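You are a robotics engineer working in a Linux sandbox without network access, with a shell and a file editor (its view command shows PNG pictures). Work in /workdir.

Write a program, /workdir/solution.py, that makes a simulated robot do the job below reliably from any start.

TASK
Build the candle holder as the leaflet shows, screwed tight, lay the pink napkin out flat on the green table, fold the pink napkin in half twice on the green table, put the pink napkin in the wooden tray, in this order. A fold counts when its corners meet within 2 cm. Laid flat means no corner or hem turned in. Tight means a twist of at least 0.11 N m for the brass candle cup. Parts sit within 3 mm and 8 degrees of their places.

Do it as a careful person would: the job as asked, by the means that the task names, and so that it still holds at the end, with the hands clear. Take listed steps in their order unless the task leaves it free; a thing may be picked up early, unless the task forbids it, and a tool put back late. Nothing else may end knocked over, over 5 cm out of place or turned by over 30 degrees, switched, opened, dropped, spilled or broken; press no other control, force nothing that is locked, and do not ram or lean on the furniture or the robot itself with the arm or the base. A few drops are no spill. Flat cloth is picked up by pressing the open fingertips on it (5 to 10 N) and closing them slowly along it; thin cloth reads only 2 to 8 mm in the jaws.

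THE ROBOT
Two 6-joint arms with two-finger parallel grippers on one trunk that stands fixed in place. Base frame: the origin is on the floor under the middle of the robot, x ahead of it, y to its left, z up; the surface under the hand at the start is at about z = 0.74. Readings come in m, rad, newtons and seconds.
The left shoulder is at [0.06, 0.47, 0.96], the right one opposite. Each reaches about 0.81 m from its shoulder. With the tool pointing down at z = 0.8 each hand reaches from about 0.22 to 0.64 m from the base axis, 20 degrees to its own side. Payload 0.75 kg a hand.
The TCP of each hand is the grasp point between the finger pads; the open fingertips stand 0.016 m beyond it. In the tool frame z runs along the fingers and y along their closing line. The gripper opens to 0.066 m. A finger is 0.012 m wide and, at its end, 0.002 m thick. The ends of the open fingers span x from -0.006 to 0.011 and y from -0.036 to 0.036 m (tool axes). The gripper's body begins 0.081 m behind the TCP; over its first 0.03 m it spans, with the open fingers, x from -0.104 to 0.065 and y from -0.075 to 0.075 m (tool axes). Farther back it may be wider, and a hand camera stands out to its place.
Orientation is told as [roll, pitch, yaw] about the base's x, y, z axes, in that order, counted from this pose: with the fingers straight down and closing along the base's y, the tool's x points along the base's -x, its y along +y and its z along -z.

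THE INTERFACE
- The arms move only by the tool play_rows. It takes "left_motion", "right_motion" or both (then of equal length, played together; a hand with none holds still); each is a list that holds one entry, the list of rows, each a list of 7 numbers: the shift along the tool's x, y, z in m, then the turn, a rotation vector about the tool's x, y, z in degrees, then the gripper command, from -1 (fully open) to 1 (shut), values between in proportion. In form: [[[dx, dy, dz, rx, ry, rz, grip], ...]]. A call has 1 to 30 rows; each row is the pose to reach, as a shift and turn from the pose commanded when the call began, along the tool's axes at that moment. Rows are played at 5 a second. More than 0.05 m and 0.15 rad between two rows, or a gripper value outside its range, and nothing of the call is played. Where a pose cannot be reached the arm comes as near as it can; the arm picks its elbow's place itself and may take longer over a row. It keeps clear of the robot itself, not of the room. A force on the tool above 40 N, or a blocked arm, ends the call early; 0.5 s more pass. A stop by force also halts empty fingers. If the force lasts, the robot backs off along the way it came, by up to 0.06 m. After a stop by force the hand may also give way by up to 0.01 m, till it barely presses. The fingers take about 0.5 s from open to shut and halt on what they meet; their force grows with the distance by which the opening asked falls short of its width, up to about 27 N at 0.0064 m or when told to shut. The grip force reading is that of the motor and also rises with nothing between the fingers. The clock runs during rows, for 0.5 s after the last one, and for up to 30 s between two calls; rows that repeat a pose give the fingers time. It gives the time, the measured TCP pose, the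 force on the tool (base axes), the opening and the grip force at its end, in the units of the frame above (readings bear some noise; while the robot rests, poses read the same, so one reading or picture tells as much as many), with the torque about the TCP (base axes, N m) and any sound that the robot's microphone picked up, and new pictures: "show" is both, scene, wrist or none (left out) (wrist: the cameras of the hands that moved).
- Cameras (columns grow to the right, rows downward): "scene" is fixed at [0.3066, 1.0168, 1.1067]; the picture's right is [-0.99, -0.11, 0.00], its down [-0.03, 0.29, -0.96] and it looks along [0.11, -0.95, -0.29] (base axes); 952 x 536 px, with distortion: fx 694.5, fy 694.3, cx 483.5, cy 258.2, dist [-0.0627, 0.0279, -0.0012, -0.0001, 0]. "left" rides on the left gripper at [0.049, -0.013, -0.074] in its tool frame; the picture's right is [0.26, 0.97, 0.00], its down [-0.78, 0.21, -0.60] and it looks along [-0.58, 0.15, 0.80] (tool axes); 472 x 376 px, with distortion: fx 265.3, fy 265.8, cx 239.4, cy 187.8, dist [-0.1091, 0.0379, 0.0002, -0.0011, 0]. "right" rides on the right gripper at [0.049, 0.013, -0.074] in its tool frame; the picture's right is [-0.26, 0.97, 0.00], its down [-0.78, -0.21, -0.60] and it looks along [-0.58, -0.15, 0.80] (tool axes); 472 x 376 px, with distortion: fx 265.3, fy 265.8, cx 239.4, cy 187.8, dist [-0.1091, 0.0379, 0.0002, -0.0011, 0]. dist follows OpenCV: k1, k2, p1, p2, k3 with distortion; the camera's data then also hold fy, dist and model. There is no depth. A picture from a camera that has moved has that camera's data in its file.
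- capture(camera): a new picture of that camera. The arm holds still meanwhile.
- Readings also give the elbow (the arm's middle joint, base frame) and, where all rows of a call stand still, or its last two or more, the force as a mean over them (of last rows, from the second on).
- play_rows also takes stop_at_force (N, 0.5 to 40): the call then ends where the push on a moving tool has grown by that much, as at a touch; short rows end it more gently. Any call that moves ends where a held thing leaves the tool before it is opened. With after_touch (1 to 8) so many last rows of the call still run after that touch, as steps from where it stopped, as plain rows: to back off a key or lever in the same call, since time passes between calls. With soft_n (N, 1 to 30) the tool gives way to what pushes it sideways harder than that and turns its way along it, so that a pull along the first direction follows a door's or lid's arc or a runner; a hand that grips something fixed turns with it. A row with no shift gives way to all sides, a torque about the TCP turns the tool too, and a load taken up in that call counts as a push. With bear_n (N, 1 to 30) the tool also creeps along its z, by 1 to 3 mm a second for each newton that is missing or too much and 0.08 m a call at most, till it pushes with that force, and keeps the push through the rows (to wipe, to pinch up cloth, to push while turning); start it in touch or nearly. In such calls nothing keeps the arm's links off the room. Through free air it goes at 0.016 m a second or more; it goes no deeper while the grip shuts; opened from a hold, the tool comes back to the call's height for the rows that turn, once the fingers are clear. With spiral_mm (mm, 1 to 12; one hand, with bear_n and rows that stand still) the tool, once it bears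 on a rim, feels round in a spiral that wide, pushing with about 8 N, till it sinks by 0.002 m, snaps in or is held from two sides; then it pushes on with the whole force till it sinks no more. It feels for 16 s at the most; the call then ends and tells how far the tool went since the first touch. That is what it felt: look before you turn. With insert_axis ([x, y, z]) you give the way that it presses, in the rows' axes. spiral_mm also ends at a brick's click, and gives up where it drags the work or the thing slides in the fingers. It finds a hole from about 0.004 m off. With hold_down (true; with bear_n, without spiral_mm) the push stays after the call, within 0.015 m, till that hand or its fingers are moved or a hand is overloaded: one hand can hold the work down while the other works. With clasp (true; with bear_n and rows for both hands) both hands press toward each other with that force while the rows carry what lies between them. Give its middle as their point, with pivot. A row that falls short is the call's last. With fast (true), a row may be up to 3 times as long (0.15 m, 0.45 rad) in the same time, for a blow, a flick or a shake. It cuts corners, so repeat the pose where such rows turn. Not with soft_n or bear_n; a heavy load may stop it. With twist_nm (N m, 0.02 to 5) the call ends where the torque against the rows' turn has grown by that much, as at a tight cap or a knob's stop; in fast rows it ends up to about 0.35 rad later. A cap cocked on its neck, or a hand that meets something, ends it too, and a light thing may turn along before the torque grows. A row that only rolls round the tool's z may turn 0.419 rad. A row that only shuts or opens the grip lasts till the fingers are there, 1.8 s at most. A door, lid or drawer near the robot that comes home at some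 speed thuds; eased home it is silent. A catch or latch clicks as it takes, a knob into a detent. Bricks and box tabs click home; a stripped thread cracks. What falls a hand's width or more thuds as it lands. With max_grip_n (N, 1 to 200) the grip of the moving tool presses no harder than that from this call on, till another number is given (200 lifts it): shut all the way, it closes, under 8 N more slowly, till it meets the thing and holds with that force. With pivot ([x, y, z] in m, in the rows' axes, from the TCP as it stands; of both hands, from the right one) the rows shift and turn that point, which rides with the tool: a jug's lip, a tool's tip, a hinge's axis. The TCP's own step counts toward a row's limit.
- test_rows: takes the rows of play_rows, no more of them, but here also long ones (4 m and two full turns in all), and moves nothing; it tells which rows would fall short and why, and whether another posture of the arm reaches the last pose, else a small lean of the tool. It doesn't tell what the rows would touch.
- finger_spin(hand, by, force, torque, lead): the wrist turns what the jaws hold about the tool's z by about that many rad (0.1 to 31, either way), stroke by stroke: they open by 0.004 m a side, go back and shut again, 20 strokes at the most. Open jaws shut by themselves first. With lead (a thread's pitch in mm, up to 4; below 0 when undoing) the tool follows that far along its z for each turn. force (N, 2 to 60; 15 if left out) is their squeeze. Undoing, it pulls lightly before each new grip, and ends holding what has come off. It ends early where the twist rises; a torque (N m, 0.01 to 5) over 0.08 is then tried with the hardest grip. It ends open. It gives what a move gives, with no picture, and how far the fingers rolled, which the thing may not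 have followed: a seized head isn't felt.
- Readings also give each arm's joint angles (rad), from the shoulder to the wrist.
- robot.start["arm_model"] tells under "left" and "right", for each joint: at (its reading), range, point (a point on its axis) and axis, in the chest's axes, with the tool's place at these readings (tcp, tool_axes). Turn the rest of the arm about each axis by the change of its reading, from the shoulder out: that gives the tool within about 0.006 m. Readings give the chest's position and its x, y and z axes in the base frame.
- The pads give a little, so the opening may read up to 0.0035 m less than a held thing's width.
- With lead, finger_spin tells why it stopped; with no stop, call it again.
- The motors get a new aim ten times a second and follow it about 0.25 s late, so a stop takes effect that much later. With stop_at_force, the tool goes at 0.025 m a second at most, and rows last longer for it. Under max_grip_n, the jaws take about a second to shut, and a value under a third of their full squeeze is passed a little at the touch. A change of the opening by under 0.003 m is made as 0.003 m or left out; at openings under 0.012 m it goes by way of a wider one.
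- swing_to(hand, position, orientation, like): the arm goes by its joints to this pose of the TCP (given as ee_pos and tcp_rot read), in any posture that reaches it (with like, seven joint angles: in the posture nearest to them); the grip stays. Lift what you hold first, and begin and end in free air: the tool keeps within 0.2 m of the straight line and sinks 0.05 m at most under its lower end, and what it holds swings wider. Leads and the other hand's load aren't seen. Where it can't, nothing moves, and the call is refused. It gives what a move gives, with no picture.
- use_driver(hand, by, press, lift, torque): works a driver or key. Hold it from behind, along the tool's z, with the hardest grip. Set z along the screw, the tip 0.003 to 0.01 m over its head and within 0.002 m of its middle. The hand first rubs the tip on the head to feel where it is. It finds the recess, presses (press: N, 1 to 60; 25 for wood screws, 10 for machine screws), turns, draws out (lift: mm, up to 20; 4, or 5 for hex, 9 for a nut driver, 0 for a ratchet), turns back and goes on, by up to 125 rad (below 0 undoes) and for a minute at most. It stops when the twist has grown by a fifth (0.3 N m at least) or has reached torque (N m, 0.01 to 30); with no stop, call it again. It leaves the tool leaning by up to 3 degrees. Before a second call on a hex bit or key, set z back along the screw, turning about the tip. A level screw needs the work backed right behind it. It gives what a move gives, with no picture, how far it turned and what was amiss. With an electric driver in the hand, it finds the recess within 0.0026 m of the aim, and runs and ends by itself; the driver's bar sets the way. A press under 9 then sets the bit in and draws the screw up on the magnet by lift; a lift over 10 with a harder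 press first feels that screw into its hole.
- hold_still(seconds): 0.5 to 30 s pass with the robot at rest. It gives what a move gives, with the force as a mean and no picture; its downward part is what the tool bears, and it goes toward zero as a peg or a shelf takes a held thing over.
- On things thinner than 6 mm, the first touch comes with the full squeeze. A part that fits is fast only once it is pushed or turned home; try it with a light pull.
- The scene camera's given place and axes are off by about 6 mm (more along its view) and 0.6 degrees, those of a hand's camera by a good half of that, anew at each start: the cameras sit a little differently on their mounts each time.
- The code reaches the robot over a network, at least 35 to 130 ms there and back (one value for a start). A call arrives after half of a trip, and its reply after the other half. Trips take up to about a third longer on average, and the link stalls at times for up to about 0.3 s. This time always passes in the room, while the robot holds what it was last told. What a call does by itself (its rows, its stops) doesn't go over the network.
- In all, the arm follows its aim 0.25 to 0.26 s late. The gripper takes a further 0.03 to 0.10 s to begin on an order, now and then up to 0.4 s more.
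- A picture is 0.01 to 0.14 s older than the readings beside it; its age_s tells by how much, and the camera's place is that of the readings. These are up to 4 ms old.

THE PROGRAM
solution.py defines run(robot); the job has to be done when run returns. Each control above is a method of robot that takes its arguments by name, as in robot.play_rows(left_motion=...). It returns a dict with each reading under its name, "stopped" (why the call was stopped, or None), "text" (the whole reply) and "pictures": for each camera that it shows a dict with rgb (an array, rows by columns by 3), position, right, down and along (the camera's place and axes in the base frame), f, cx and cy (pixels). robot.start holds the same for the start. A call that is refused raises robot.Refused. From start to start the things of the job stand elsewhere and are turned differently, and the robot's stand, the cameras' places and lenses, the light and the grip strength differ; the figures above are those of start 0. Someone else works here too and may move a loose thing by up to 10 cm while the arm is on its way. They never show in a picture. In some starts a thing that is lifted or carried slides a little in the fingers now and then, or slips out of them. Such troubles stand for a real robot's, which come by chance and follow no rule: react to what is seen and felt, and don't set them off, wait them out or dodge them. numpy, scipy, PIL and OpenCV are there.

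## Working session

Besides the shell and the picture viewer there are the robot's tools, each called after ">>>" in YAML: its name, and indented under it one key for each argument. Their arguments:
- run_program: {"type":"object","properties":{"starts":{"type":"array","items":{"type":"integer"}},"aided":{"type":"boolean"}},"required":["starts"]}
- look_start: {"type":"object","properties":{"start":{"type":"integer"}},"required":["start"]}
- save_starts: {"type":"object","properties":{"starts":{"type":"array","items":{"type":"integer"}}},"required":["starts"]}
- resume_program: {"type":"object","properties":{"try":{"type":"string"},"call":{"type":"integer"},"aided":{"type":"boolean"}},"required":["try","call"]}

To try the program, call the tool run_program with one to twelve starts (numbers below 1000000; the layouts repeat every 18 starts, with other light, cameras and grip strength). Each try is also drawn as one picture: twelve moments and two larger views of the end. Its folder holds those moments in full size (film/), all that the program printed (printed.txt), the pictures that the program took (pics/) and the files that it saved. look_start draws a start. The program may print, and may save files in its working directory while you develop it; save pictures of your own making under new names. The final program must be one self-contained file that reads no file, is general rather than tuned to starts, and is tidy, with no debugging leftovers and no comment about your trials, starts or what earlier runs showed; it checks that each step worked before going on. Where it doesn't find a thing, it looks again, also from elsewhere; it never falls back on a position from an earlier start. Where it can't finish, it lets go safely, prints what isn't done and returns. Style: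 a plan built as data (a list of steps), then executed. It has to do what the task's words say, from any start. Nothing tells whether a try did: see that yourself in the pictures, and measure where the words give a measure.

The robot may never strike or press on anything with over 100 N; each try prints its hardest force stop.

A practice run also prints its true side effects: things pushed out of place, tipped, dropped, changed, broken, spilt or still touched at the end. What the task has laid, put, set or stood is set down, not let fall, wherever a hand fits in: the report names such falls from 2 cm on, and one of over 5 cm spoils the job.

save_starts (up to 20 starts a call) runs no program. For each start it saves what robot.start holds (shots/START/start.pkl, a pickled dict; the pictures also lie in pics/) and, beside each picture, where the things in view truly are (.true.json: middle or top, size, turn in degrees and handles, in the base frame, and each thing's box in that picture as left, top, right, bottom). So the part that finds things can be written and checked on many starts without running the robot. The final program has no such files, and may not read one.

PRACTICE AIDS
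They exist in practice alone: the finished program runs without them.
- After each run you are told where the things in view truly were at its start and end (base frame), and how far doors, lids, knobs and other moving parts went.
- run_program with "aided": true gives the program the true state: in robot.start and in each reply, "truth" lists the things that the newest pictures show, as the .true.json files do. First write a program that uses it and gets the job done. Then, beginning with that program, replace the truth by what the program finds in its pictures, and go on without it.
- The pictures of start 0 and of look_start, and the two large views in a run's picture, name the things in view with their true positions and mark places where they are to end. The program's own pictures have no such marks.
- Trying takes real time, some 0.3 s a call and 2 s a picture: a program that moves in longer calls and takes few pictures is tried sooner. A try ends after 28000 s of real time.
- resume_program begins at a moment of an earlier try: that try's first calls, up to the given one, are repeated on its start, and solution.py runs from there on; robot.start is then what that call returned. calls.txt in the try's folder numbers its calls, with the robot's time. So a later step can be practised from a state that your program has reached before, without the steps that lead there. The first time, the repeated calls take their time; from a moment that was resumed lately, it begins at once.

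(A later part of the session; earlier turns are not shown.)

```bash
cd /workdir; cat src/65_napkin.py
```

```text
# --------------------------------------------------------------------------------------------
# Laying out, folding and putting away the napkin
# --------------------------------------------------------------------------------------------

NEAR, FAR = -1, 1       # the hem by which the napkin is swept out
HEM_SPAN = 0.204        # of the hands as they hold a hem taut
HEM_DROP = 0.3          # how far the napkin then hangs down, about
RUN_UP = {NEAR: 0.235, FAR: 0.21}       # how far behind the middle of its site it hangs
FARTHEST = 0.718        # that the hands can hold it from the robot
FOLD_DROP = 0.142       # and how far it hangs from a crease
CREASE_SPAN = 0.286     # of the hands as they pinch the first crease
SHORT_SPAN = 0.138      # and the second
HEM_INSET = 0.022       # how far inside the hems the second is pinched
CREASE_INSET = 0.002    # and how far inside the first crease
SLIDE = 0.06            # how far the napkin slides while it is pinched at its hems
LEAD = 0.02             # and how far the hand that draws it goes ahead meanwhile
TRAIL = 0.11            # the folded napkin follows a hand like a rod of this length
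TAUT = 0.012            # they draw a crease out by this much
EMPTY = 0.0008          # shut fingers read less than this if they hold no cloth
LAYERS = 0.0027         # more than this if they gently hold a ridge in two layers
BUNCH = 0.007           # and more than this if a crease stands crosswise between them


def drawn_back(arm, pose, height, way):
    """A pose raised, and moved toward the arm's shoulder but not over the stand."""
    pos = pose[0] + np.r_[-way * toward(arm.bearing(pose[0])), height]
    return np.maximum(pos, [min(pose[0][0], 0.26), -np.inf, -np.inf]), pose[1]


def spread(poses, way):
    """The poses of both hands, with their fingertips this much farther apart."""
    tips = {arm: pos + TIP * rot[:, 2] for arm, (pos, rot) in poses.items()}
    middle = sum(tips.values()) / 2
    return {arm: (pos + way / 2 * unit(tips[arm] - middle), rot) for arm, (pos, rot) in poses.items()}


def square(centre, angle):
    """The corners of the napkin lying flat, in the order of Napkin.quad."""
    return centre + SIDE / 2 * np.array([(-1, 1), (-1, -1), (1, -1), (1, 1)]) @ turn(UP * angle)[:2, :2].T


class Folder:
    """Both hands' work on the napkin."""

    def __init__(self, body, room):
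        self.body, self.room = body, room
        self.napkin = None              # as it was last seen
        self.site = None                # the centre and heading of the square where it is laid out
        self.swept = [FAR, FAR]         # the sides to which it has been swept out; a new sweep is best made to the other
        self.refolds = 0                # how often its corners have not met
        self.misses = 0                 # how often the fingers have just missed its first crease
        self.closed = None              # the heading from its middle to its closed corner, once it is folded twice

    @property
    def leeway(self):
        """How much more is put down to the cameras' errors, the more often the napkin has been swept out."""
        return np.clip(0.0007 * (len(self.swept) - 5), 0, 0.007)

    # Seeing

    def look(self, centre=None):
        """See the napkin anew from both sides, and from more places until it shows whole."""
        body, centre, views, napkin = self.body, self.napkin.centre if centre is None else centre, [], None
        for back, yaw, lean, aside in ((0.04, 1.8, 0.3, 0), (0.16, 1.2, -0.15, 0), (0.04, 1.8, 0.3, -0.2), (0.04, 1.8, 0.3, 0.2)):
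            x, y = np.clip(centre + [0, aside], (0.39, -0.12), (0.5, 0.12))
            body.travel({arm: (at((x - back, y + 0.24 * arm.side), 0.31), attitude(-yaw * arm.side, lean)) for arm in body.arms}, grip=-1)
            views += [body.view(arm) for arm in body.arms]
            try:
                napkin = Napkin(views, centre)
            except Again:
                centre = np.array([x, y])
                continue
            centre = napkin.centre
            if napkin.whole:
                break
        if not napkin:
            raise Failed("the napkin is not to be seen")
        self.napkin = napkin
        dev_look(self)
        return napkin

    def find_napkin(self):
        top = self.room.map
        pink = grown(top.anywhere(is_pink) & ~top.anywhere(is_table), 2)
        self.look((top.outline(pink) if pink.any() else self.room.edge[:, 0]).mean(0))

    def look_at_tray(self):
        """Views of the tray from two sides."""
        arm, centre, views = self.body.right, self.room.tray[0] if self.room.tray else np.array([0.48, -0.33]), []
        for yaw in (0.9, -0.6):
            self.body.travel({arm: arm.reaching(at(centre - 0.08 * toward(yaw), 0.26), attitude(yaw, -0.2))}, grip=-1)
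            views.append(self.body.view(arm))
        return views, centre

    def find_tray(self):
        tray = find_tray(*self.look_at_tray())
        say("W tray", tray, self.room.tray, self.body.robot.truth.get("wooden tray", {}).get("centre"))
        self.room.tray = tray or self.room.tray
        if not self.room.tray:
            raise Again("the tray is not to be seen")

    # Planning

    def plan(self, stations, stiffness=0.3, flipped=0.0):
        """The cost and the poses for these stations, clear of all that stands on the table."""
        boxes = [Box(box.middle, box.axes, box.half + 0.008) for box in self.room.boxes()]
        return plan_hands(stations, [TABLE] + boxes, stiffness, flipped)

    def sites(self, half, run_up, easiest, work):
        """Centres and headings where a rectangle has room and the hands can do their work, the best first.

        The run-up lies beyond its side along the heading. The search starts from the sites that suit the
        arms best, each as x, y and heading. For a site, work gives the lists of stations that must be in reach.
        """
        ranked = []
        for (x, y, angle), dx, dy, swing in itertools.product(easiest, range(-2, 8), range(-5, 9), range(-2, 3)):
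            site = np.array([x + 0.0125 * dx, y + 0.016 * dy]), angle + 0.1 * swing
            room, edge = self.room.clearance(*site, half)
            if room > 0.004 and edge > 0.015:
                beyond = self.room.clearance(site[0] + toward(site[1]) * half[0], site[1], (run_up, half[1] - 0.02))[0]
                tight = max(0.035 - room, 0) + max(0.03 - edge, 0) + 0.3 * max(0.01 - beyond, 0)
                ranked.append((tight + 0.007 * norm([dx, dy, swing]), site))
        for _, site in sorted(ranked, key=lambda entry: entry[0])[:250]:
            if all(self.plan(job[::-1])[1] for job in work(site)):
                yield site

    def hem_stations(self, site, hem, span):
        """For the hands that hold a hem: to let the napkin hang, trail it over the site and spread the hem."""
        centre, angle = site
        back = -min(RUN_UP[hem], FARTHEST - centre[0])
        steps = [(back, HEM_DROP + 0.02, 0, 0.6), (back, HEM_DROP, 0, 0.6), (back + 0.03, HEM_DROP - 0.035, 0, 0.6),
                 (back + 0.1, HEM_DROP - 0.075, 0, 0.6), (0.01, 0.12, 0, 0.3), (0.12, 0.02, 0, 0),
                 (0.123, 0.001, -0.026, 0), (0.157, 0.001, HEM_GAP + 0.041, 0)]
        return [in_line(self.body.arms, centre + toward(angle) * hem * way, across(toward(angle)), max(span + wider, 0.175),
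                        height, angle + math.pi / 2, 0, slack) for way, height, wider, slack in steps]

    def corner_stations(self, corners, diagonal):
        """For shut fingers just inside the ends of one diagonal, of corners in the order of Napkin.quad."""
        left, right = corners[[0, 2] if diagonal else [3, 1]]
        return in_line(self.body.arms, (left + right) / 2, unit(left - right), norm(left - right) - 0.03, 0.001, math.pi / 2, 0, 0.6)

    def crease_stations(self, site, span, steps):
        """For the hands that hold a crease across a site's heading."""
        centre, angle = site
        return [in_line(self.body.arms, centre + toward(angle) * way, across(toward(angle)), span, height, angle, tilt, slack)
                for way, height, tilt, slack in steps]

    def lifting(self, site, span):
        """Stations to take a crease and lift it."""
        return (self.crease_stations(site, span, [(0, 0.001, 0, 0)])
                + self.crease_stations(site, span + TAUT, [(0, FOLD_DROP + 0.03, 0, 0.9)]))

    def laying(self, site, span, tilt):
        """Stations to trail the hanging halves over a site and lay their crease along its side.

        The less the layers bend at the tilted fingers, the less they shift against each other.
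        """
        stations = self.crease_stations(site, span + TAUT, [(0.13, FOLD_DROP + 0.028, 0, 0.9), (0.125, FOLD_DROP + 0.01, tilt / 2, 0.9),
                                                            (0.035, FOLD_DROP - 0.035, tilt, 0.9), (-0.055, 0.04 * tilt, tilt, tilt - 0.2)])
        stations[-1][self.body.left].slack = 0.15
        return stations

    # Moving

    def onto_line(self, arm, pose, edge):
        """The pose just below a hand, shifted so that the nearest white line runs midway between its fingers.

        If the way from there to the cloth's edge is given, that is made true too.
        """
        lower_edge = [0.003 - 0.005 * np.clip(pose[1][2, 0] / 0.2, -1, 1), 0, TIP]
        view, xy, way = self.body.view(arm), (pose[0] + pose[1] @ lower_edge)[:2], unit(pose[1][:2, 1])
        shift = line_offset(view, xy, way) * way
        if edge is not None:
            shift += edge_offset(view, xy + shift + edge, unit(edge)) * unit(edge)
        say("W line", arm.name, shift.round(4))
        return pose[0] + np.r_[shift, 0], pose[1]

    def come_down(self, poses, gap, press, astride=None):
        """Bring the fingertips down on the cloth from above, and press.

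        Astride names the hands that go onto a white line, each with its way to the cloth's edge or None.
        """
        body, astride = self.body, astride or {}
        body.travel({arm: drawn_back(arm, poses[arm], 0.16, 0.07) if arm in poses else park_pose(arm) for arm in body.arms},
                    grip=grip_for(gap), max_grip_n=200)
        body.move({arm: [drawn_back(arm, pose, 0.14, 0.02), raised(pose, 0.025)] for arm, pose in poses.items()})
        poses.update({arm: self.onto_line(arm, poses[arm], edge) for arm, edge in astride.items()})
        goals, astray = dict(poses), list(poses)
        for again in range(4):
            for arm in astray if again else ():
                poses[arm] = poses[arm][0] + (goals[arm][0] - arm.pos) * [0.8, 0.8, 0], poses[arm][1]
            body.move({arm: [raised(poses[arm], 0.008)] for arm in astray}, speed=0.05)
            if body.follow({arm: [raised(poses[arm], 0.003)] + [poses[arm]] * 3 for arm in astray}, press=[0, 0, press / 2, press]):
                self.rise(poses)
                raise Again("a hand has come down on something")
            astray = [arm for arm in astride if (np.abs((goals[arm][0] - arm.pos) @ arm.rot[:, :2]) > (0.004, 0.0018)).any()]
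            if astride: say("W e", [(1000 * (arm.pos - goals[arm][0]) @ arm.rot).round(1) for arm in poses])
            if not astray:
                break

    def rise(self, arms):
        """Lift the hands off the cloth and apart."""
        self.body.move({arm: [raised(arm.pose, 0.05)] for arm in arms}, speed=0.1)
        self.body.move({arm: [drawn_back(arm, arm.pose, 0.09, 0.02), drawn_back(arm, arm.pose, 0.11, 0.07)] for arm in arms})

    def gather(self, poses, wide, narrow, press, squeeze):
        """Close the pressing fingers slowly. Where the robot stops because the cloth slips, press anew and go on."""
        for _ in range(4):
            widths = np.linspace(wide, narrow, math.ceil((wide - narrow) / 0.0041) + 1)[1:]
            stopped = self.body.still(poses, [grip_for(width) for width in widths], max_grip_n=squeeze)
            wide = max(arm.width for arm in poses)
            if not stopped or wide < narrow + 0.003:
                return
            say("W regather", wide)
            self.body.follow({arm: [pose] * 2 for arm, pose in poses.items()}, grip=grip_for(wide), press=[press / 2, press])

    def shut(self, poses, press, deep):
        """Shut the fingers on what they have gathered. They squeeze hard only on what is thin, since a bunch would tangle.

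        For a deep pinch they stop pressing before they shut, so that they also get what lies within the ridge.
        Returns how thick that is before the squeeze.
        """
        body = self.body
        if not deep:
            body.still(poses, [1, 1, 1], max_grip_n=10)
        body.follow({arm: [pose, pose, raised(pose, 0.002), raised(pose, 0.004)] for arm, pose in poses.items()}, press=[press / 2, press / 4, 0, 0])
        if deep:
            body.still(poses, [1, 1, 1], max_grip_n=4)
        thick = max(arm.width for arm in poses)
        body.still(poses, [1, 1], max_grip_n=200 if thick < BUNCH else 10)
        say("W pinch", [thick], [thick], [arm.width for arm in poses])
        return thick

    def pinch(self, poses, gap, press, crease=False):
        """Pinch up the cloth under the fingertips, for a crease along a white line, and make sure that each hand has it."""
        self.come_down(poses, gap, press, dict.fromkeys(poses if crease else ()))
        self.gather(poses, gap, 0.014, press, 12 if crease else 200)
        self.shut(poses, press, crease)
        if min(arm.width for arm in poses) < EMPTY or (crease and max(arm.width for arm in poses) > BUNCH):
            self.unpinch(poses, gap)
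            raise Again("the fingers have not got the napkin")

    def pinch_layers(self, start, end, way):
        """Pinch a ridge in both layers: with the right hand at their crease, and this way from it with the left at their hems.

        There the lower layer would stick to the table, so the right hand keeps it sliding while the left one closes.
        """
        body, (left, right), planned = self.body, self.body.arms, dict(start)
        self.come_down(start, HEM_GAP, 7, {left: HEM_INSET * way, right: -(CREASE_INSET + 0.003 * self.misses) * way})
        span = norm(left.tip - right.tip)
        self.gather({right: start[right]}, HEM_GAP, 0.014, 7, 12)
        self.shut({right: start[right]}, 7, True)
        if not EMPTY < right.width < BUNCH:
            self.misses = (self.misses + 1) % 4 if right.width <= EMPTY else 0
            self.unpinch(start, HEM_GAP)
            raise Again("the fingers have not got the crease")
        end = {arm: (pose[0] + start[arm][0] - planned[arm][0], pose[1]) for arm, pose in end.items()}
        shares = np.linspace(0, 1, 13)[1:]
        widths = np.interp(shares, (0.25, 1), (HEM_GAP, 0.014))
        paths = {arm: [between(start[arm], end[arm], share) for share in shares] for arm in body.arms}
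        paths[right] = [(pos + np.r_[-min(4 * share, 1) * LEAD * way, 0.004], rot) for share, (pos, rot) in zip(shares, paths[right])]
< truncated lines 262-355 >
... places, lines = napkin.spots(first, last, hem)
            middle, chord, way = places.mean(0), places[0] - places[1], -hem if over else hem
            turned = wrap(heading(chord) - level)
            askew = turned + np.array([wrap(heading(hem * line) - heading(chord)) for line in lines])
            askew -= np.clip(askew, -swing, swing)
            stations = [{arm: Station(at(xy, 0.001), level + own) for arm, xy, own in zip(arms, places, askew)}]
            if any(self.room.floor_at(xy, level + own) != 0 for xy, own in zip(places, askew)) or not self.plan(stations)[1]:
                continue
            span = np.clip(min((last - first) * napkin.map.step + 0.013, SIDE) - margins.sum() - HEM_GAP, 0.175, HEM_SPAN)
            start, end = middle - 0.015 * hem * toward(angle + turned), (middle + centre - 0.21 * way * toward(angle)) / 2
            for share, slack in ((0, 0.45), (0.5, 0.6), (1, 0.6)):
                wide = span + (1 - share) * min(norm(chord) + 0.02 - span, 0)
                stations.append(in_line(arms, start + share * (end - start), toward(level + (1 - share) * turned), wide, 0.07 + 0.2 * share, 0, 0, slack))
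                for arm, own in zip(arms, askew):
                    stations[-1][arm].closing = level + (1 - share) * (own + turned) / 2
            poses = self.plan(stations + self.hem_stations(self.site, way, span))[1]
            if poses:
                say("W sweep", hem, last - first, swing, round(turned, 2), round(-cost, 2), (1000 * margins).round().astype(int).tolist(), *places, "over" * over)
                for arm, own in zip(arms, askew):      # a leaning hand holds the pinched ridge up or down
                    ridge = poses[0][arm][1].T @ np.r_[across(hem * toward(level + own)), 0]
                    for held in poses[-7:-4]:
                        held[arm] = raised(held[arm], -0.032 * (held[arm][1] @ ridge)[2])
                return way, poses
        return None

    def stretch(self, hem, first, last):
        """Draw the ends of a hem apart and more nearly abreast, so that both hands can take it."""
        left, right = self.napkin.spots(first, last, hem)[1]
        middle, line = (left + right) / 2, unit(left - right)
        for share in (0.5, 0):
            turned = heading(line) + share * wrap(self.site[1] + math.pi / 2 - heading(line))
            ends = [(middle, line, norm(left - right)), (middle - 0.025 * hem * across(line), toward(turned), 0.225)]
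            if poses := self.plan([in_line(self.body.arms, *end, 0.001, math.pi / 2, 0, 0.6) for end in ends])[1]:
                say("W stretch", left, right, share)
                return self.drag(*poses)

    def sweep(self, hem, poses):
        """Lift the napkin by a hem, trail it over the table, and spread that hem as the fingers open."""
        body, (down, spread) = self.body, poses[-2:]
        self.pinch(poses[0], HEM_GAP, 7)
        self.swept.append(hem)
        self.carry([{arm: raised(pose, 0.025) for arm, pose in poses[0].items()}] + poses[1:-6], 0.15, rest=3)
        self.carry(poses[-6:-2], 0.14)
        self.carry([down], 0.05)
        body.follow({arm: [pose] * 2 for arm, pose in down.items()}, press=[1, 2])
        body.follow({arm: [between(down[arm], spread[arm], k / 8) for k in range(1, 9)] for arm in body.arms},
                    grip=[grip_for(width) for width in np.minimum(0.014 + 0.0072 * np.arange(8), 0.05)], press=2, max_grip_n=200)
        self.rise(body.arms)

    def square_up(self):
        """Draw the ends of the slacker diagonal out to where they belong."""
        quad, (centre, angle) = self.napkin.quad, self.site
        spokes = quad - quad.mean(0)
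        own = heading([dot(spokes, square(0, 0)).sum(), dot(spokes, square(0, math.pi / 2)).sum()])
        diagonal = int(self.napkin.diagonals.argmin() == 0)
        for share in (0.2, 0.6, 1.0):
            site = quad.mean(0) + share * (centre - quad.mean(0)), own + share * (angle - own)
            poses = self.plan([self.corner_stations(corners, diagonal) for corners in (quad, square(*site))])[1]
            if poses and (min(self.room.clearance(*site, (SIDE / 2, SIDE / 2))) > 0.008 or share == 1):
                say("W square", diagonal, share, site)
                return self.drag(*poses)

    def fetch(self):
        """Pinch the napkin with one hand, wherever that can be done, and trail it onto its site."""
        napkin, centre = self.napkin, self.site[0]
        places = napkin.map.xy[::12, ::12][grown(napkin.mask, -20)[::12, ::12]]
        way = unit(centre - napkin.centre)
        for xy, closing in itertools.product(places[np.argsort(-places @ way)], np.arange(4) * math.pi / 4):
            floor = self.room.floor_at(xy, closing)
            if floor is None:
                continue
            path = [(xy, floor + 0.001, 0), ((xy + centre) / 2, 0.2, 0.9), (centre + 0.04 * way, 0.16, 0.9), (centre + 0.08 * way, 0.015, 0.6)]
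            poses = min((self.plan([{arm: Station(at(place, height), closing, 0, slack)} for place, height, slack in path])
                         for arm in self.body.arms), key=lambda plan: plan[0])[1]
            if poses:
                say("W fetch", xy, closing, floor)
                self.pinch(poses[0], HEM_GAP, 8)
                self.carry([{arm: raised(pose, 0.05) for arm, pose in poses[0].items()}] + poses[1:], 0.12)
                return self.release(poses[0], (0, 0))
        raise Failed("the napkin is out of reach")

    def sweep_out(self, side=None):
        """Sweep the napkin out by its likeliest hem; or, given a side, over by the hem that lies there."""
        hems = [hem for hem in self.hems() if side in (None, hem[1])]
        sweep = self.plan_sweep([hem for hem in hems if hem[0] < hems[0][0] + 0.7], bool(side))
        if hems and not sweep and self.napkin.area < 0.72 * SIDE ** 2:
            self.stretch(*hems[0][1:])
            self.look()
            hems = self.hems()
        sweep = sweep or self.plan_sweep(hems, bool(side))
        if not sweep:
            return self.fetch()
        self.sweep(*sweep)
        if side:
            self.swept.append(sweep[0])

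    def smooth(self):
        """Draw the open napkin square till it is flat, as long as no tip is plainly turned in."""
        for again in range(3):
            napkin = self.napkin
            if not napkin.is_open() or napkin.is_flat(self.leeway) or (napkin.tips < (0.12, 0.25 * again)).any():
                break
            self.square_up()
            self.look()

    def lay_flat(self):
        """Sweep the napkin out by one hem after another. A corner that stays tucked under is brought on top."""
        self.look()
        tucks = 0
        while len(self.swept) < 40:
            if tucks < 2:
                self.sweep_out()
            else:
                tucks = 0
                self.sweep_out(FAR if self.napkin.worst_corner() @ toward(self.site[1]) > 0 else NEAR)
            self.look()
            self.smooth()
            if self.napkin.is_flat(self.leeway):
                return
            tucks = (tucks + 1) * self.napkin.is_open()
        raise Failed("the napkin does not come to lie flat")

    def plan_fold(self, taking, start, span, sites, tilt, flipped=0.0):
        """Poses to take a crease, lift it at start so that the halves hang together, and lay them down.

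        They go onto that site where the hands change their lean least; it is returned too.
        """
        plans = []
        for site in itertools.islice(sites, 25):
            midway = (start[0] + site[0] + 0.13 * toward(site[1])) / 2, start[1] + wrap(site[1] - start[1]) / 2
            stations = taking + self.lifting(start, span) + self.lifting(midway, span)[1:] + self.laying(site, span, tilt)
            cost, poses = self.plan(stations, 60, flipped)
            if poses:
                plans.append((cost + 0.005 * len(plans), poses, site))
        if not plans:
            raise Undone("the napkin lies out of reach for folding")
        _, poses, site = min(plans, key=lambda plan: plan[0])
        say("W fold", start, site, round(span, 3), [[round(math.asin(p[arm][1][2, 0] / math.hypot(p[arm][1][2, 0], p[arm][1][2, 2])), 1) for p in poses] for arm in poses[0]], [round(math.asin(abs(p[1][2, 1])), 2) for p in poses[-1].values()])
        return poses, site

    def lay(self, poses, site):
        """Lift the crease that the hands hold and lay the halves down. Returns the napkin as it then lies."""
        self.swept += [NEAR, NEAR]
        self.carry(poses[:-2], 0.12, rest=3)
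        self.carry(poses[-2:], 0.1)
        self.release(self.body.arms, -0.025 * toward(site[1]))
        return self.look(site[0])

    def fold_once(self):
        """Fold the far half onto the near one, and lay them aslant, so that both hands reach the next crease."""
        def work(site):
            return ([self.lifting((site[0] + [0.004, stray], site[1] - math.pi / 2), SHORT_SPAN) for stray in (-0.014, 0.014)]
                    + [self.laying(site, CREASE_SPAN, 0.55)])

        if not self.napkin.is_flat(self.leeway + 0.004):
            raise Undone("the napkin does not lie flat")
        near_left, near_right, far_right, far_left = quad = self.napkin.quad
        line = unit(near_left + far_left - near_right - far_right)
        middle = np.mean(self.napkin.chord(quad.mean(0), line), 0)
        sites = self.sites((SIDE / 4, SIDE / 2), 0.05, [(0.455, 0.075, 0.28)], work)
        poses, site = self.plan_fold([], (middle, heading(line) - math.pi / 2), CREASE_SPAN, sites, 0.55)
        self.pinch(poses[0], HEM_GAP, 7, crease=True)
        if not self.lay(poses[1:], site).is_folded(SIDE / 2, SIDE):
            raise Undone("the halves of the napkin do not meet")

    def fold_again(self):
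        """Fold both layers in half, and lay them with their closed corner in reach of the right hand."""
        def work(site):
            lead = site[1] - 0.75 * math.pi
            return [[{self.body.right: Station(at(site[0] + 0.085 * toward(lead) + 0.008, 0.001), lead + math.pi / 2)}],
                    self.laying(site, span, 0.85)]

        napkin, way, angle = self.napkin, toward(self.napkin.angle), self.napkin.angle - math.pi / 2
        if not napkin.is_folded(SIDE / 2, SIDE) or napkin.sizes[0] > napkin.sizes[1]:
            raise Undone("the napkin does not lie folded in half")
        crease, hem = napkin.chord(napkin.centre, way) + np.outer((CREASE_INSET, -HEM_INSET), way)
        middle, span = (crease + hem) / 2, norm(hem - crease)
        sites = self.sites((SIDE / 4, SIDE / 4), 0.05, [(0.45, 0.02, -0.8)], work)
        taking = self.lifting((middle, angle), span)[:1]
        poses, site = self.plan_fold(taking, (middle - SLIDE * way, angle), span, sites, 0.85, flipped=1.5)
        wider = self.pinch_layers(*poses[:2], way) - span
        self.closed = site[1] - 0.75 * math.pi
        napkin = self.lay([spread(both, wider) for both in poses[2:]], site)
        if not napkin.is_folded(SIDE / 2, SIDE / 2, leeway=min(0.0155 + 0.0015 * self.refolds, 0.021)):
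            self.refolds += 1
            raise Undone("the corners of the napkin do not meet")

    def plan_carry(self):
        """Poses to draw the folded napkin by its closed corner along a curve and over the rim, till it lies amid the tray."""
        arm, napkin, (centre, angle) = self.body.right, self.napkin, self.room.tray
        lead = self.closed + wrap(4 * (napkin.angle + math.pi / 4 - self.closed)) / 4
        start = napkin.rim[(napkin.rim @ toward(lead)).argmax()] - 0.021 * toward(lead)
        share, plans = np.linspace(0, 1, 41), []
        for way in np.arange(-2.8, 0.3, 0.2):
            trailing = way
            for _ in range(3):
                end = centre + 0.087 * toward(trailing)
                knots = [start, start + 0.08 * toward(lead), end - 0.2 * toward(way), end]
                curve = sum(math.comb(3, k) * np.outer(share ** k * (1 - share) ** (3 - k), knot) for k, knot in enumerate(knots))
                trailing = lead
                for step in np.diff(curve, axis=0):
                    trailing += step @ across(toward(trailing)) / TRAIL
            askew = abs(wrap(4 * (trailing - angle) + math.pi)) / 4
            headings = np.unwrap([heading(step) for step in np.gradient(curve, axis=0)])
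            gone = np.r_[0, np.cumsum(np.linalg.norm(np.diff(curve, axis=0), axis=1))]
            heights = np.minimum(np.minimum(0.001 + 0.8 * gone, 0.08), 0.016 + 0.6 * (gone[-1] - gone))
            path = list(zip(curve, heights, headings))[::4] + [(end, TRAY_FLOOR + 0.002, headings[-1])]
            for swing in (0, -0.4, 0.4, -0.8, 0.8) if askew < 0.33 else ():
                cost, poses = self.plan([{arm: Station(at(xy, height), turned + swing + math.pi / 2, 0, 0.45 * (height > 0.02))}
                                         for xy, height, turned in path], 3)
                if poses:
                    plans.append((cost + np.abs(np.diff(headings)).sum() + 2 * abs(swing) + 15 * askew ** 2, poses, way, trailing, askew, swing))
        if not plans:
            raise Undone("the folded napkin is out of reach")
        say("W carry kind", round(lead, 2), [np.round([p[0], *p[2:]], 2).tolist() for p in sorted(plans, key=lambda p: p[0])[:2]])
        return min(plans, key=lambda plan: plan[0])[1]

    def put_in_tray(self):
        arm = self.body.right
        if not self.napkin.is_folded(SIDE / 2, SIDE / 2):
            raise Undone("the napkin does not lie folded")
        poses = self.plan_carry()
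        self.pinch(poses[0], 0.056, 9)
        self.carry(poses[1:3], 0.1)
        self.carry(poses[3:5], 0.1)
        self.carry(poses[5:-1], 0.1)
        self.body.follow({arm: [poses[-1][arm]] * 2}, press=[1, 2])
        self.body.still([arm], [grip_for(width) for width in np.linspace(0.014, 0.044, 6)], max_grip_n=200)
        self.rise([arm])
        views, centre = self.look_at_tray()
        self.napkin = Napkin(views, centre)
        self.room.tray = find_tray(views, centre, (is_wood, is_cloth)) or self.room.tray
        say("W in tray", self.room.tray, self.room.within_tray(self.napkin.rim))
        dev_look(self)
        spare = self.napkin.sizes - SIDE / 2
        if self.room.within_tray(self.napkin.rim) < -0.006 or spare.max() > 0.025 or spare.sum() > 0.029 + 0.003 * self.refolds:
            self.refolds += 1
            raise Undone("the napkin does not lie folded in the tray")

    def let_go(self):
        """Lower the hands that still have the cloth, and open them."""
        arms = [arm for arm in self.body.arms if arm.grip > 0.9 and arm.width > EMPTY]
        if arms:
            self.body.move({arm: [raised(arm.pose, min(TABLE_Z + TRAY_RIM + 0.005 - arm.tip[2], 0))] for arm in arms}, speed=0.1)
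            self.release(arms, (0, 0))

    def recover(self):
        """After a mishap, let go of the napkin and see how it lies."""
        self.let_go()
        self.look()
```

```bash
cd /workdir; sed -n 258,357p src/65_napkin.py
```

```text
        shares = np.linspace(0, 1, 13)[1:]
        widths = np.interp(shares, (0.25, 1), (HEM_GAP, 0.014))
        paths = {arm: [between(start[arm], end[arm], share) for share in shares] for arm in body.arms}
        paths[right] = [(pos + np.r_[-min(4 * share, 1) * LEAD * way, 0.004], rot) for share, (pos, rot) in zip(shares, paths[right])]
        for _ in range(4):
            first = (widths > left.width + 0.002).sum()
            stopped = body.follow({arm: path[first:] for arm, path in paths.items()}, press={left: 7, right: 0},
                                  grip={left: [grip_for(width) for width in widths[first:]], right: 1}, max_grip_n=200)
            say("W slid", stopped, [(1000 * (arm.pos - paths[arm][-1][0])).round() for arm in body.arms], [arm.force.round() for arm in body.arms], left.width, right.width, round(1000 * (norm(left.tip - right.tip) - span)))
            if not stopped or left.width < 0.017:
                break
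        body.go(right, (right.pos + np.r_[0.003 * way, 0], right.rot), speed=0.05)
        thick = self.shut({left: end[left]}, 7, True)
        say("W held", left.width, right.width, dev_corners(body))
        if min(left.width, right.width) < EMPTY or thick < LAYERS or left.width > BUNCH:
            self.unpinch(end, HEM_GAP)
            raise Again("the fingers have not got both layers")
        return span

    def unpinch(self, poses, gap):
        """Open the fingers on the table, so that they spread again what they have gathered."""
        self.body.follow({arm: [pose] * 2 for arm, pose in poses.items()}, press=[2, 4])
        self.body.still(poses, [grip_for(width) for width in np.linspace(0.014, gap + 0.004, 8)], max_grip_n=200)
        self.rise(poses)

    def carry(self, path, speed, rest=0):
        """Carry the cloth through a list of {arm: pose}. Tells whether each hand still has it."""
        if self.body.move(legs(path), speed=speed, rest=rest):
            self.body.move(legs(path[-1:]), speed=speed)
        say("W carried", [arm.width for arm in path[0]], dev_corners(self.body))
        return min(arm.width for arm in path[0]) > EMPTY

    def release(self, arms, shift):
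        self.body.still(arms, [grip_for(0.015), grip_for(0.025)], max_grip_n=200)
        self.body.move({arm: [(arm.pos + np.r_[shift, 0.004], arm.rot)] for arm in arms}, speed=0.06)
        self.rise(arms)

    def drag(self, start, end, gap=0, press=2.5, speed=0.06):
        """Press the fingers on the cloth and slide it over the table."""
        self.come_down(start, gap, press)
        say("W down", [(1000 * (arm.pos - pose[0])).round() for arm, pose in start.items()], [arm.force.round() for arm in start])
        for _ in range(3):
            self.body.move(legs([end]), speed=speed, press=press)
            say("W slid", [(1000 * (arm.pos - pose[0])).round() for arm, pose in end.items()], [arm.force.round() for arm in start])
            if max(norm((pose[0] - arm.pos)[:2]) for arm, pose in end.items()) < 0.004:
                break
        self.rise(end)

    def tug(self, places, shift):
        """Slide the napkin with one hand, by the first of these places where a hand can do that."""
        for xy in places:
            poses = min((self.plan([{arm: Station(at(xy + share * shift, 0.001), math.pi / 2, 0, 0.6)} for share in (0, 1)])
                         for arm in self.body.arms), key=lambda plan: plan[0])[1]
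            if poses:
                say("W tug", xy, shift)
                return self.drag(*poses)
        raise Failed("the napkin is out of reach")

    # Steps

    def uncover(self):
        """Pull the napkin off any part that lies under it."""
        for part in PARTS:
            xy = self.room.places[part]
            for _ in range(3):
                cloth = self.napkin.map.xy[self.napkin.map.anywhere(is_pink) & grown(self.napkin.mask, -5)]
                far = np.linalg.norm(cloth - xy, axis=1)
                if far.min() > part.radius + 0.003:
                    break
                way = unit(self.napkin.centre - xy)
                order = np.argsort(np.linalg.norm(cloth - xy - way * (part.radius + 0.03), axis=1))
                self.tug(cloth[order[:3000:300]], 0.06 * way)
                self.look()
        park(self.body)

    def choose_site(self):
        """Find the square where the napkin is to be laid out."""
        def work(site):
            return ([self.hem_stations(site, hem, HEM_SPAN) for hem in (NEAR, FAR)]
                    + [[self.corner_stations(square(*site), diagonal)] for diagonal in (0, 1)])

        self.site = next(self.sites((SIDE / 2, SIDE / 2), 0.05, [(0.412, 0, 0)], work), None)
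        say("W site", self.site)
        if not self.site:
            raise Failed("there is no room to lay out the napkin")

    def hems(self):
        """What may be hems, the likeliest first: a cost, the way it faces and the steps along the rim to its ends."""
        stale = {hem: 0.6 * (self.swept[-1] == hem) + 3 * (self.swept[-2:] == [hem] * 2) for hem in (NEAR, FAR)}
        return sorted((stale[hem] - score, hem, first, last) for hem in stale
                      for score, first, last in self.napkin.hems(hem * toward(self.site[1])))

    def plan_sweep(self, hems, over=False):
        """The way and the poses to sweep the napkin out, or over, by the first of these hems that is in reach; or None."""
        arms, napkin, (centre, angle) = self.body.arms, self.napkin, self.site
        level = angle + math.pi / 2
        for (cost, hem, first, last), swing in itertools.product(hems, (0, 0.3, 0.6)):
            margins, places, lines = napkin.spots(first, last, hem)
            middle, chord, way = places.mean(0), places[0] - places[1], -hem if over else hem
            turned = wrap(heading(chord) - level)
```

```bash
cd /workdir; cat dev/a1.py dev/a2.py; cat dev/devtools.py | head -150
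```

```text
"""per start: corner gaps at each LOOK after fold steps and while carrying to the tray"""
import sys,re,glob,numpy as np,ast
for d in sorted(glob.glob(f'/workdir/runs/{sys.argv[1]}_start*'),key=lambda s:int(s.split('start')[1])):
    if len(sys.argv)>2 and d.split('start')[1] not in sys.argv[2:]: continue
    out=[];step=''
    for l in open(d+'/dev.txt'):
        if l.startswith('W STEP'): step=l[7:].strip()
        m=re.search(r'\[\[.*\]\]$',l.strip())
        if m and (l.startswith('LOOK') or (l.startswith('W carried') and 'tray' in step)):
            c=np.array(ast.literal_eval(m.group(0)),float); D=np.linalg.norm(c[:,None]-c[None],axis=2)
            sz=re.findall(r'\[([\d\. ]+)\]',l)
            if step=='fold the napkin in half': 
                p=np.sort(D[np.triu_indices(4,1)])[:2]; out.append(f'F1 {p.round().astype(int).tolist()} sz[{sz[2]}]')
            elif 'again' in step: out.append(f'F2 {D.max():.0f} sz[{sz[2]}]')
            elif 'in the tray' in step: out.append(f'{"T" if l.startswith("LOOK") else "c"}{D.max():.0f}'+(f' sz[{sz[2]}]' if l.startswith('LOOK') else ''))
        if l.startswith('W sweep'): out.append('s')
        if l.startswith('W pinch') and 'tray' in step: out.append('w'+l.split('[')[-1].strip()[:-1])
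    print(d.split('start')[1],' '.join(out))
import sys,re,glob,numpy as np,ast
rows=[]
for B in sys.argv[1:]:
  for d in sorted(glob.glob(f'/workdir/runs/{B}_start*'),key=lambda s:int(s.split('start')[1])):
    step='';cur=None;last=None
    for l in open(d+'/dev.txt'):
        if l.startswith('W STEP'): step=l[7:].strip(); cur={'p':[],'line':[]}
        m=re.search(r'\[\[.*\]\]$',l.strip())
        if l.startswith('LOOK') and m:
            c=np.array(ast.literal_eval(m.group(0)),float)
            if 'again' in step and cur.get('held') is not None:
                D=np.linalg.norm(c[:,None]-c[None],axis=2); h=cur['held']; D0=np.linalg.norm(last[:,None]-last[None],axis=2)
                pr=[(0,3),(1,2)] if D0[0,1]<100 else [(0,1),(3,2)]
                pr.sort(key=lambda p:-last[list(p),0].sum())
                sh=[round(D0[p]-np.linalg.norm(h[p[0]]-h[p[1]])) for p in pr]
                rows.append(f"{B}_{d.split('start')[1]:4} gap {D.max():4.0f} R {cur['p'][0]} L {cur['p'][1] if len(cur['p'])>1 else ''} dspan {cur.get('ds')} shorten {sh} lineR {cur['line'][-1]}"); cur['held']=None
            last=c
        if 'again' in step:
            if l.startswith('W pinch'): cur['p'].append([round(1000*float(x),1) for x in re.findall(r'[\d\.]+',l)])
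            if l.startswith('W slid'): cur['ds']=l.split()[-1]
            if l.startswith('W line'): cur['line'].append([round(1000*float(x)) for x in re.findall(r'-?[\d\.]+',l)])
            if l.startswith('W held') and m: cur['held']=np.array(ast.literal_eval(m.group(0)),float)
            if l.startswith('W AGAIN') and 'got' in l: rows.append(f"{B}_{d.split('start')[1]:4} EMPTY    R {cur['p']} lineR {cur['line'][-1]}")
print('\n'.join(rows))
# ---- development only ----
import pickle, time, os, sys
np.set_printoptions(precision=4, suppress=True, linewidth=170)
_LOG=open('dev.txt','w') if os.path.exists('.link') else sys.stdout
def say(*a):
    print(*a,file=_LOG,flush=True)
class Recorder:
    def __init__(s,robot):
        s._r=robot; s.start=robot.start; s.Refused=robot.Refused; s.n=0; s.truth={}; s._t(robot.start)
        s.f=open('log.pkl','wb'); pickle.dump(('start',{},robot.start),s.f); s.t0=time.time(); s.time=robot.start.get('t',0)
    def _t(s,r):
        for t in r.get('truth') or []:
            if 'centre' in t: s.truth[t['name']]=t
    def __getattr__(s,name):
        def call(**kw):
            r=getattr(s._r,name)(**kw); s.n+=1; s._t(r); s.time=r.get('t',s.time)
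            r2=dict(r)
            if r.get('pictures'):
                r2['pictures']={c:{**p,'rgb':cv2.imencode('.png',p['rgb'])[1]} for c,p in r['pictures'].items()}
            pickle.dump((name,kw,r2),s.f); s.f.flush()
            if name!='capture':
                hs=[h for h in('left','right') if h+'_motion' in kw or kw.get('hand')==h]
                say(f"  [{s.n}] t={s.time:.1f} rt={time.time()-s.t0:.0f} {name}",{k:v for k,v in kw.items() if 'motion' not in k} or '',*[f"{h[0]}:{len(kw.get(h+'_motion',[[]])[0])} {r[h+'_ee_pos']} F{r[h+'_force']} Tz{r[h+'_torque'][2]} w{r[h+'_width']}" for h in hs if h+'_ee_pos' in r],(r.get('stopped') or '')[:150],*[l for l in r['text'].split('\n') if ':' not in l[:32] and not l.startswith(('stopped','left joints','right joints'))],*[l for l in r['text'].split('\n') if l.startswith('sound')])
            else: say(f"  [{s.n}] capture {kw['camera']}")
            return r
        return call
def read_log(path):
    out=[]
    with open(path+'/log.pkl','rb') as f:
        while True:
            try: x=pickle.load(f)
            except Exception: break
            if isinstance(x,list): return x
            for p in (x[2].get('pictures') or {}).values():
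                if p['rgb'].ndim<3: p['rgb']=cv2.imdecode(p['rgb'],1)
            out.append(x)
    return out
class Replay:
    def __init__(s,start): s.start=start
def logged_views(path):
    L=read_log(path); body=Body(Replay(L[0][2])); V=[]
    for n,(name,kw,r) in enumerate(L):
        if 'left_ee_pos' in r: body.take(r)
        for c,p in (r.get('pictures') or {}).items():
            v=View(p,{'left':body.left,'right':body.right}.get(c)); v.n=n; v.cam=c; v.raw=p; v.truth={t['name']:t for t in r.get('truth') or [] if 'centre' in t}; V.append(v)
    return L,body,V
def dev_key(robot):
    return os.path.basename(os.getcwd()).split('_start')[1].split('_')[0]
def dev_cal(robot, body):
    """calibrate, or load the calibration when resumed"""
    f=f'/workdir/dev/cal/{dev_key(robot)}.pkl'
    if robot.start['t']>0.5 or (os.path.exists(f) and globals().get('SKIP_CAL')):
        for a,c in zip(body.arms,pickle.load(open(f,'rb'))): a.offsets,a.mount,_,a.table=c
        return
    views,spots=calibrate(body)
    for a in body.arms: say(np.degrees(a.offsets),a.mount)
    pickle.dump([(a.offsets,a.mount,0,a.table) for a in body.arms],open(f,'wb'))
def load_cal(body,key,V=()):
    for a,c in zip(body.arms,pickle.load(open(f'/workdir/dev/cal/{key}.pkl','rb'))): a.offsets,a.mount,_,a.table=c
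    for v in V: v.place()
def map_image(top):
    t=top.tint; g=t[...,2]-(t[...,0]+t[...,1])/3
    im=np.clip(np.exp(np.dstack([g+t[...,1]-0.1,g,g+t[...,0]-0.1]))*150,0,255).astype(np.uint8)*top.known[...,None].astype(np.uint8)
    return np.ascontiguousarray(im[::-1,::-1])
def map_px(top,xy):
    p=(np.asarray(xy)[...,:2]-top.origin)/top.step; n=len(top.xy)
    return np.round(np.stack([n-1-p[...,1],n-1-p[...,0]],-1)).astype(np.int32)
def draw_napkin(nap,truth=None,marks=()):
    top=nap.map; im=map_image(top); P=lambda xy:tuple(int(x) for x in map_px(top,xy))
    cv2.polylines(im,[map_px(top,nap.rim)],True,(255,120,0),1)
    for c in nap.corners:
        for d in (c.first,c.second): cv2.line(im,P(c.xy),P(c.xy+0.02*d),(0,0,0),1)
        cv2.putText(im,f'{c.score:.2f}',P(c.xy-0.02*unit(c.first+c.second)+[0,0.012]),0,0.4,(0,0,160),1)
    if truth:
        for k,c in enumerate(truth['own_corners']): cv2.circle(im,P(c),2,(0,255,255),-1); cv2.putText(im,str(k),P(c),0,0.4,(0,255,255),1)
    for m in marks: cv2.circle(im,P(m),3,(0,200,0),-1)
    return im
TRUE_NAMES={'birch foot':'birch foot','leaf collar':'teal leaf collar','berry ring':'red berry ring','drip dish':'brass drip dish','candle cup':'brass candle cup','candle':'short red candle'}
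def true_of(body,part):
    t=body.robot.truth.get(TRUE_NAMES[part.name])
    return np.array(t['centre'])-[0,0,TABLE_Z+part.height/2] if t else np.zeros(3)
def dev_survey(run):
    """views and spots of an earlier try's look round"""
    L,b,V=logged_views('/workdir/runs/'+run); load_cal(b,run.split('start')[1],V)
    vs=[v for v in V if v.arm and 0<v.n<28]
    return vs,adjust(vs,find_tracks(vs),b.arms)
def dev_steps(b,steps):
    try:
        for f in steps:
            for k in range(6):
                try:
                    if k: b.recover()
                    f(); break
                except Again as e: say('W AGAIN',e)
            else: raise Failed('tries')
    except Failed as e: say('W FAILED',e); print('failed',e)
def dev_corners(body):
    if not body.robot.truth: return ''
    body.view(); return [[round(x*1000) for x in (c[0],c[1],c[2]-TABLE_Z)] for c in body.robot.truth['pink napkin']['own_corners']]
def dev_look(f):
    n=f.napkin; r=f.body.robot; t=r.truth.get('pink napkin')
    cv2.imwrite(f'nap{r.n:03d}.png',draw_napkin(n,t,n.quad))
    say('LOOK',r.n,'rt',round(time.time()-r.t0),'area',round(n.area/SIDE**2,3),(n.sides*1000).round(),(n.diagonals*1000).round(),(n.sizes*1000).round(),n.tips.T.round(2).tolist() if n.is_open() else "[0]",n.whole,*([t['lies_open'],t['top_z'],[[round(x*1000) for x in (c[0],c[1],c[2]-TABLE_Z)] for c in t['own_corners']]] if t else []))
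    if time.time()-r.t0>r.__dict__.get('limit',1e9): raise Late()
def dev_variant(body): return VARIANTS.get(int(dev_key(body.robot)),0)
VARIANTS={}
def dev_save(robot,room,b,f):
    d=dict(places={p.name:v for p,v in room.places.items()},built=[p.name for p in room.built],leaflet=room.leaflet and (room.leaflet.middle,room.leaflet.axes,room.leaflet.half),tray=room.tray,edge=room.edge,space=room.space,level=b.level,site=f.site,hem=f.swept,centre=f.napkin and f.napkin.centre)
    pickle.dump(d,open(f'state{robot.n:03d}.pkl','wb'))
def dev_restore(body,path):
    d=pickle.load(open('/workdir/runs/'+path,'rb')); P={p.name:p for p in PARTS}
    room=Room.__new__(Room); room.places={P[n]:v for n,v in d['places'].items()}; room.built=[P[n] for n in d['built']]; room.leaflet=d['leaflet'] and Box(*d['leaflet'])
    room.tray,room.edge,room.space=d['tray'],d['edge'],d['space']; room.map=Map.__new__(Map); room.map.step=0.004; room.map.xy=np.array([-0.1,-0.55])+0.004*np.stack(np.mgrid[:300,:300],-1)
    b=Builder(body,room); b.level=d['level']; f=Folder.__new__(Folder); f.refolds=0; f.body,f.room,f.site,f.swept=body,room,d['site'],d['hem'] if isinstance(d['hem'],list) else [FAR]; f.napkin=Napkin.__new__(Napkin); f.napkin.centre=d['centre']
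    return room,b,f
def dev_execute(robot,room,b,f,plan,limit=1e9):
    def wrap_(step,act=None):
        act=step.action
        def go():
            dev_save(robot,room,b,f); act()
        step.action=go
    for s in plan: wrap_(s)
    robot.limit=limit
    try: left=execute(plan)
    except Late: left=['late']
    say('W LEFT',left); print('left:',left[:1],'rt',round(time.time()-robot.t0))
class Late(Exception): pass
def dev_lays(f,poses,site,least):
    if least<0.002 or not f.body.robot.truth: return
    d=np.r_[toward(site[1]),0]; sh=lambda P,w,h=0:{a:(p[0]+w*d+h*UP,p[1]) for a,p in P.items()}
    say('W B push back'); f.carry([sh(poses[-1],0.015)],0.05)
    say('W C no drag'); f.carry([poses[-2],sh(poses[-4],-0.02)],0.12,rest=3); f.carry([sh(poses[-3],-0.03),sh(poses[-2],-0.003),poses[-1]],0.1)
    say('W D again'); f.carry([poses[-2],poses[-4]],0.12,rest=3); f.carry(poses[-3:],0.1)
```

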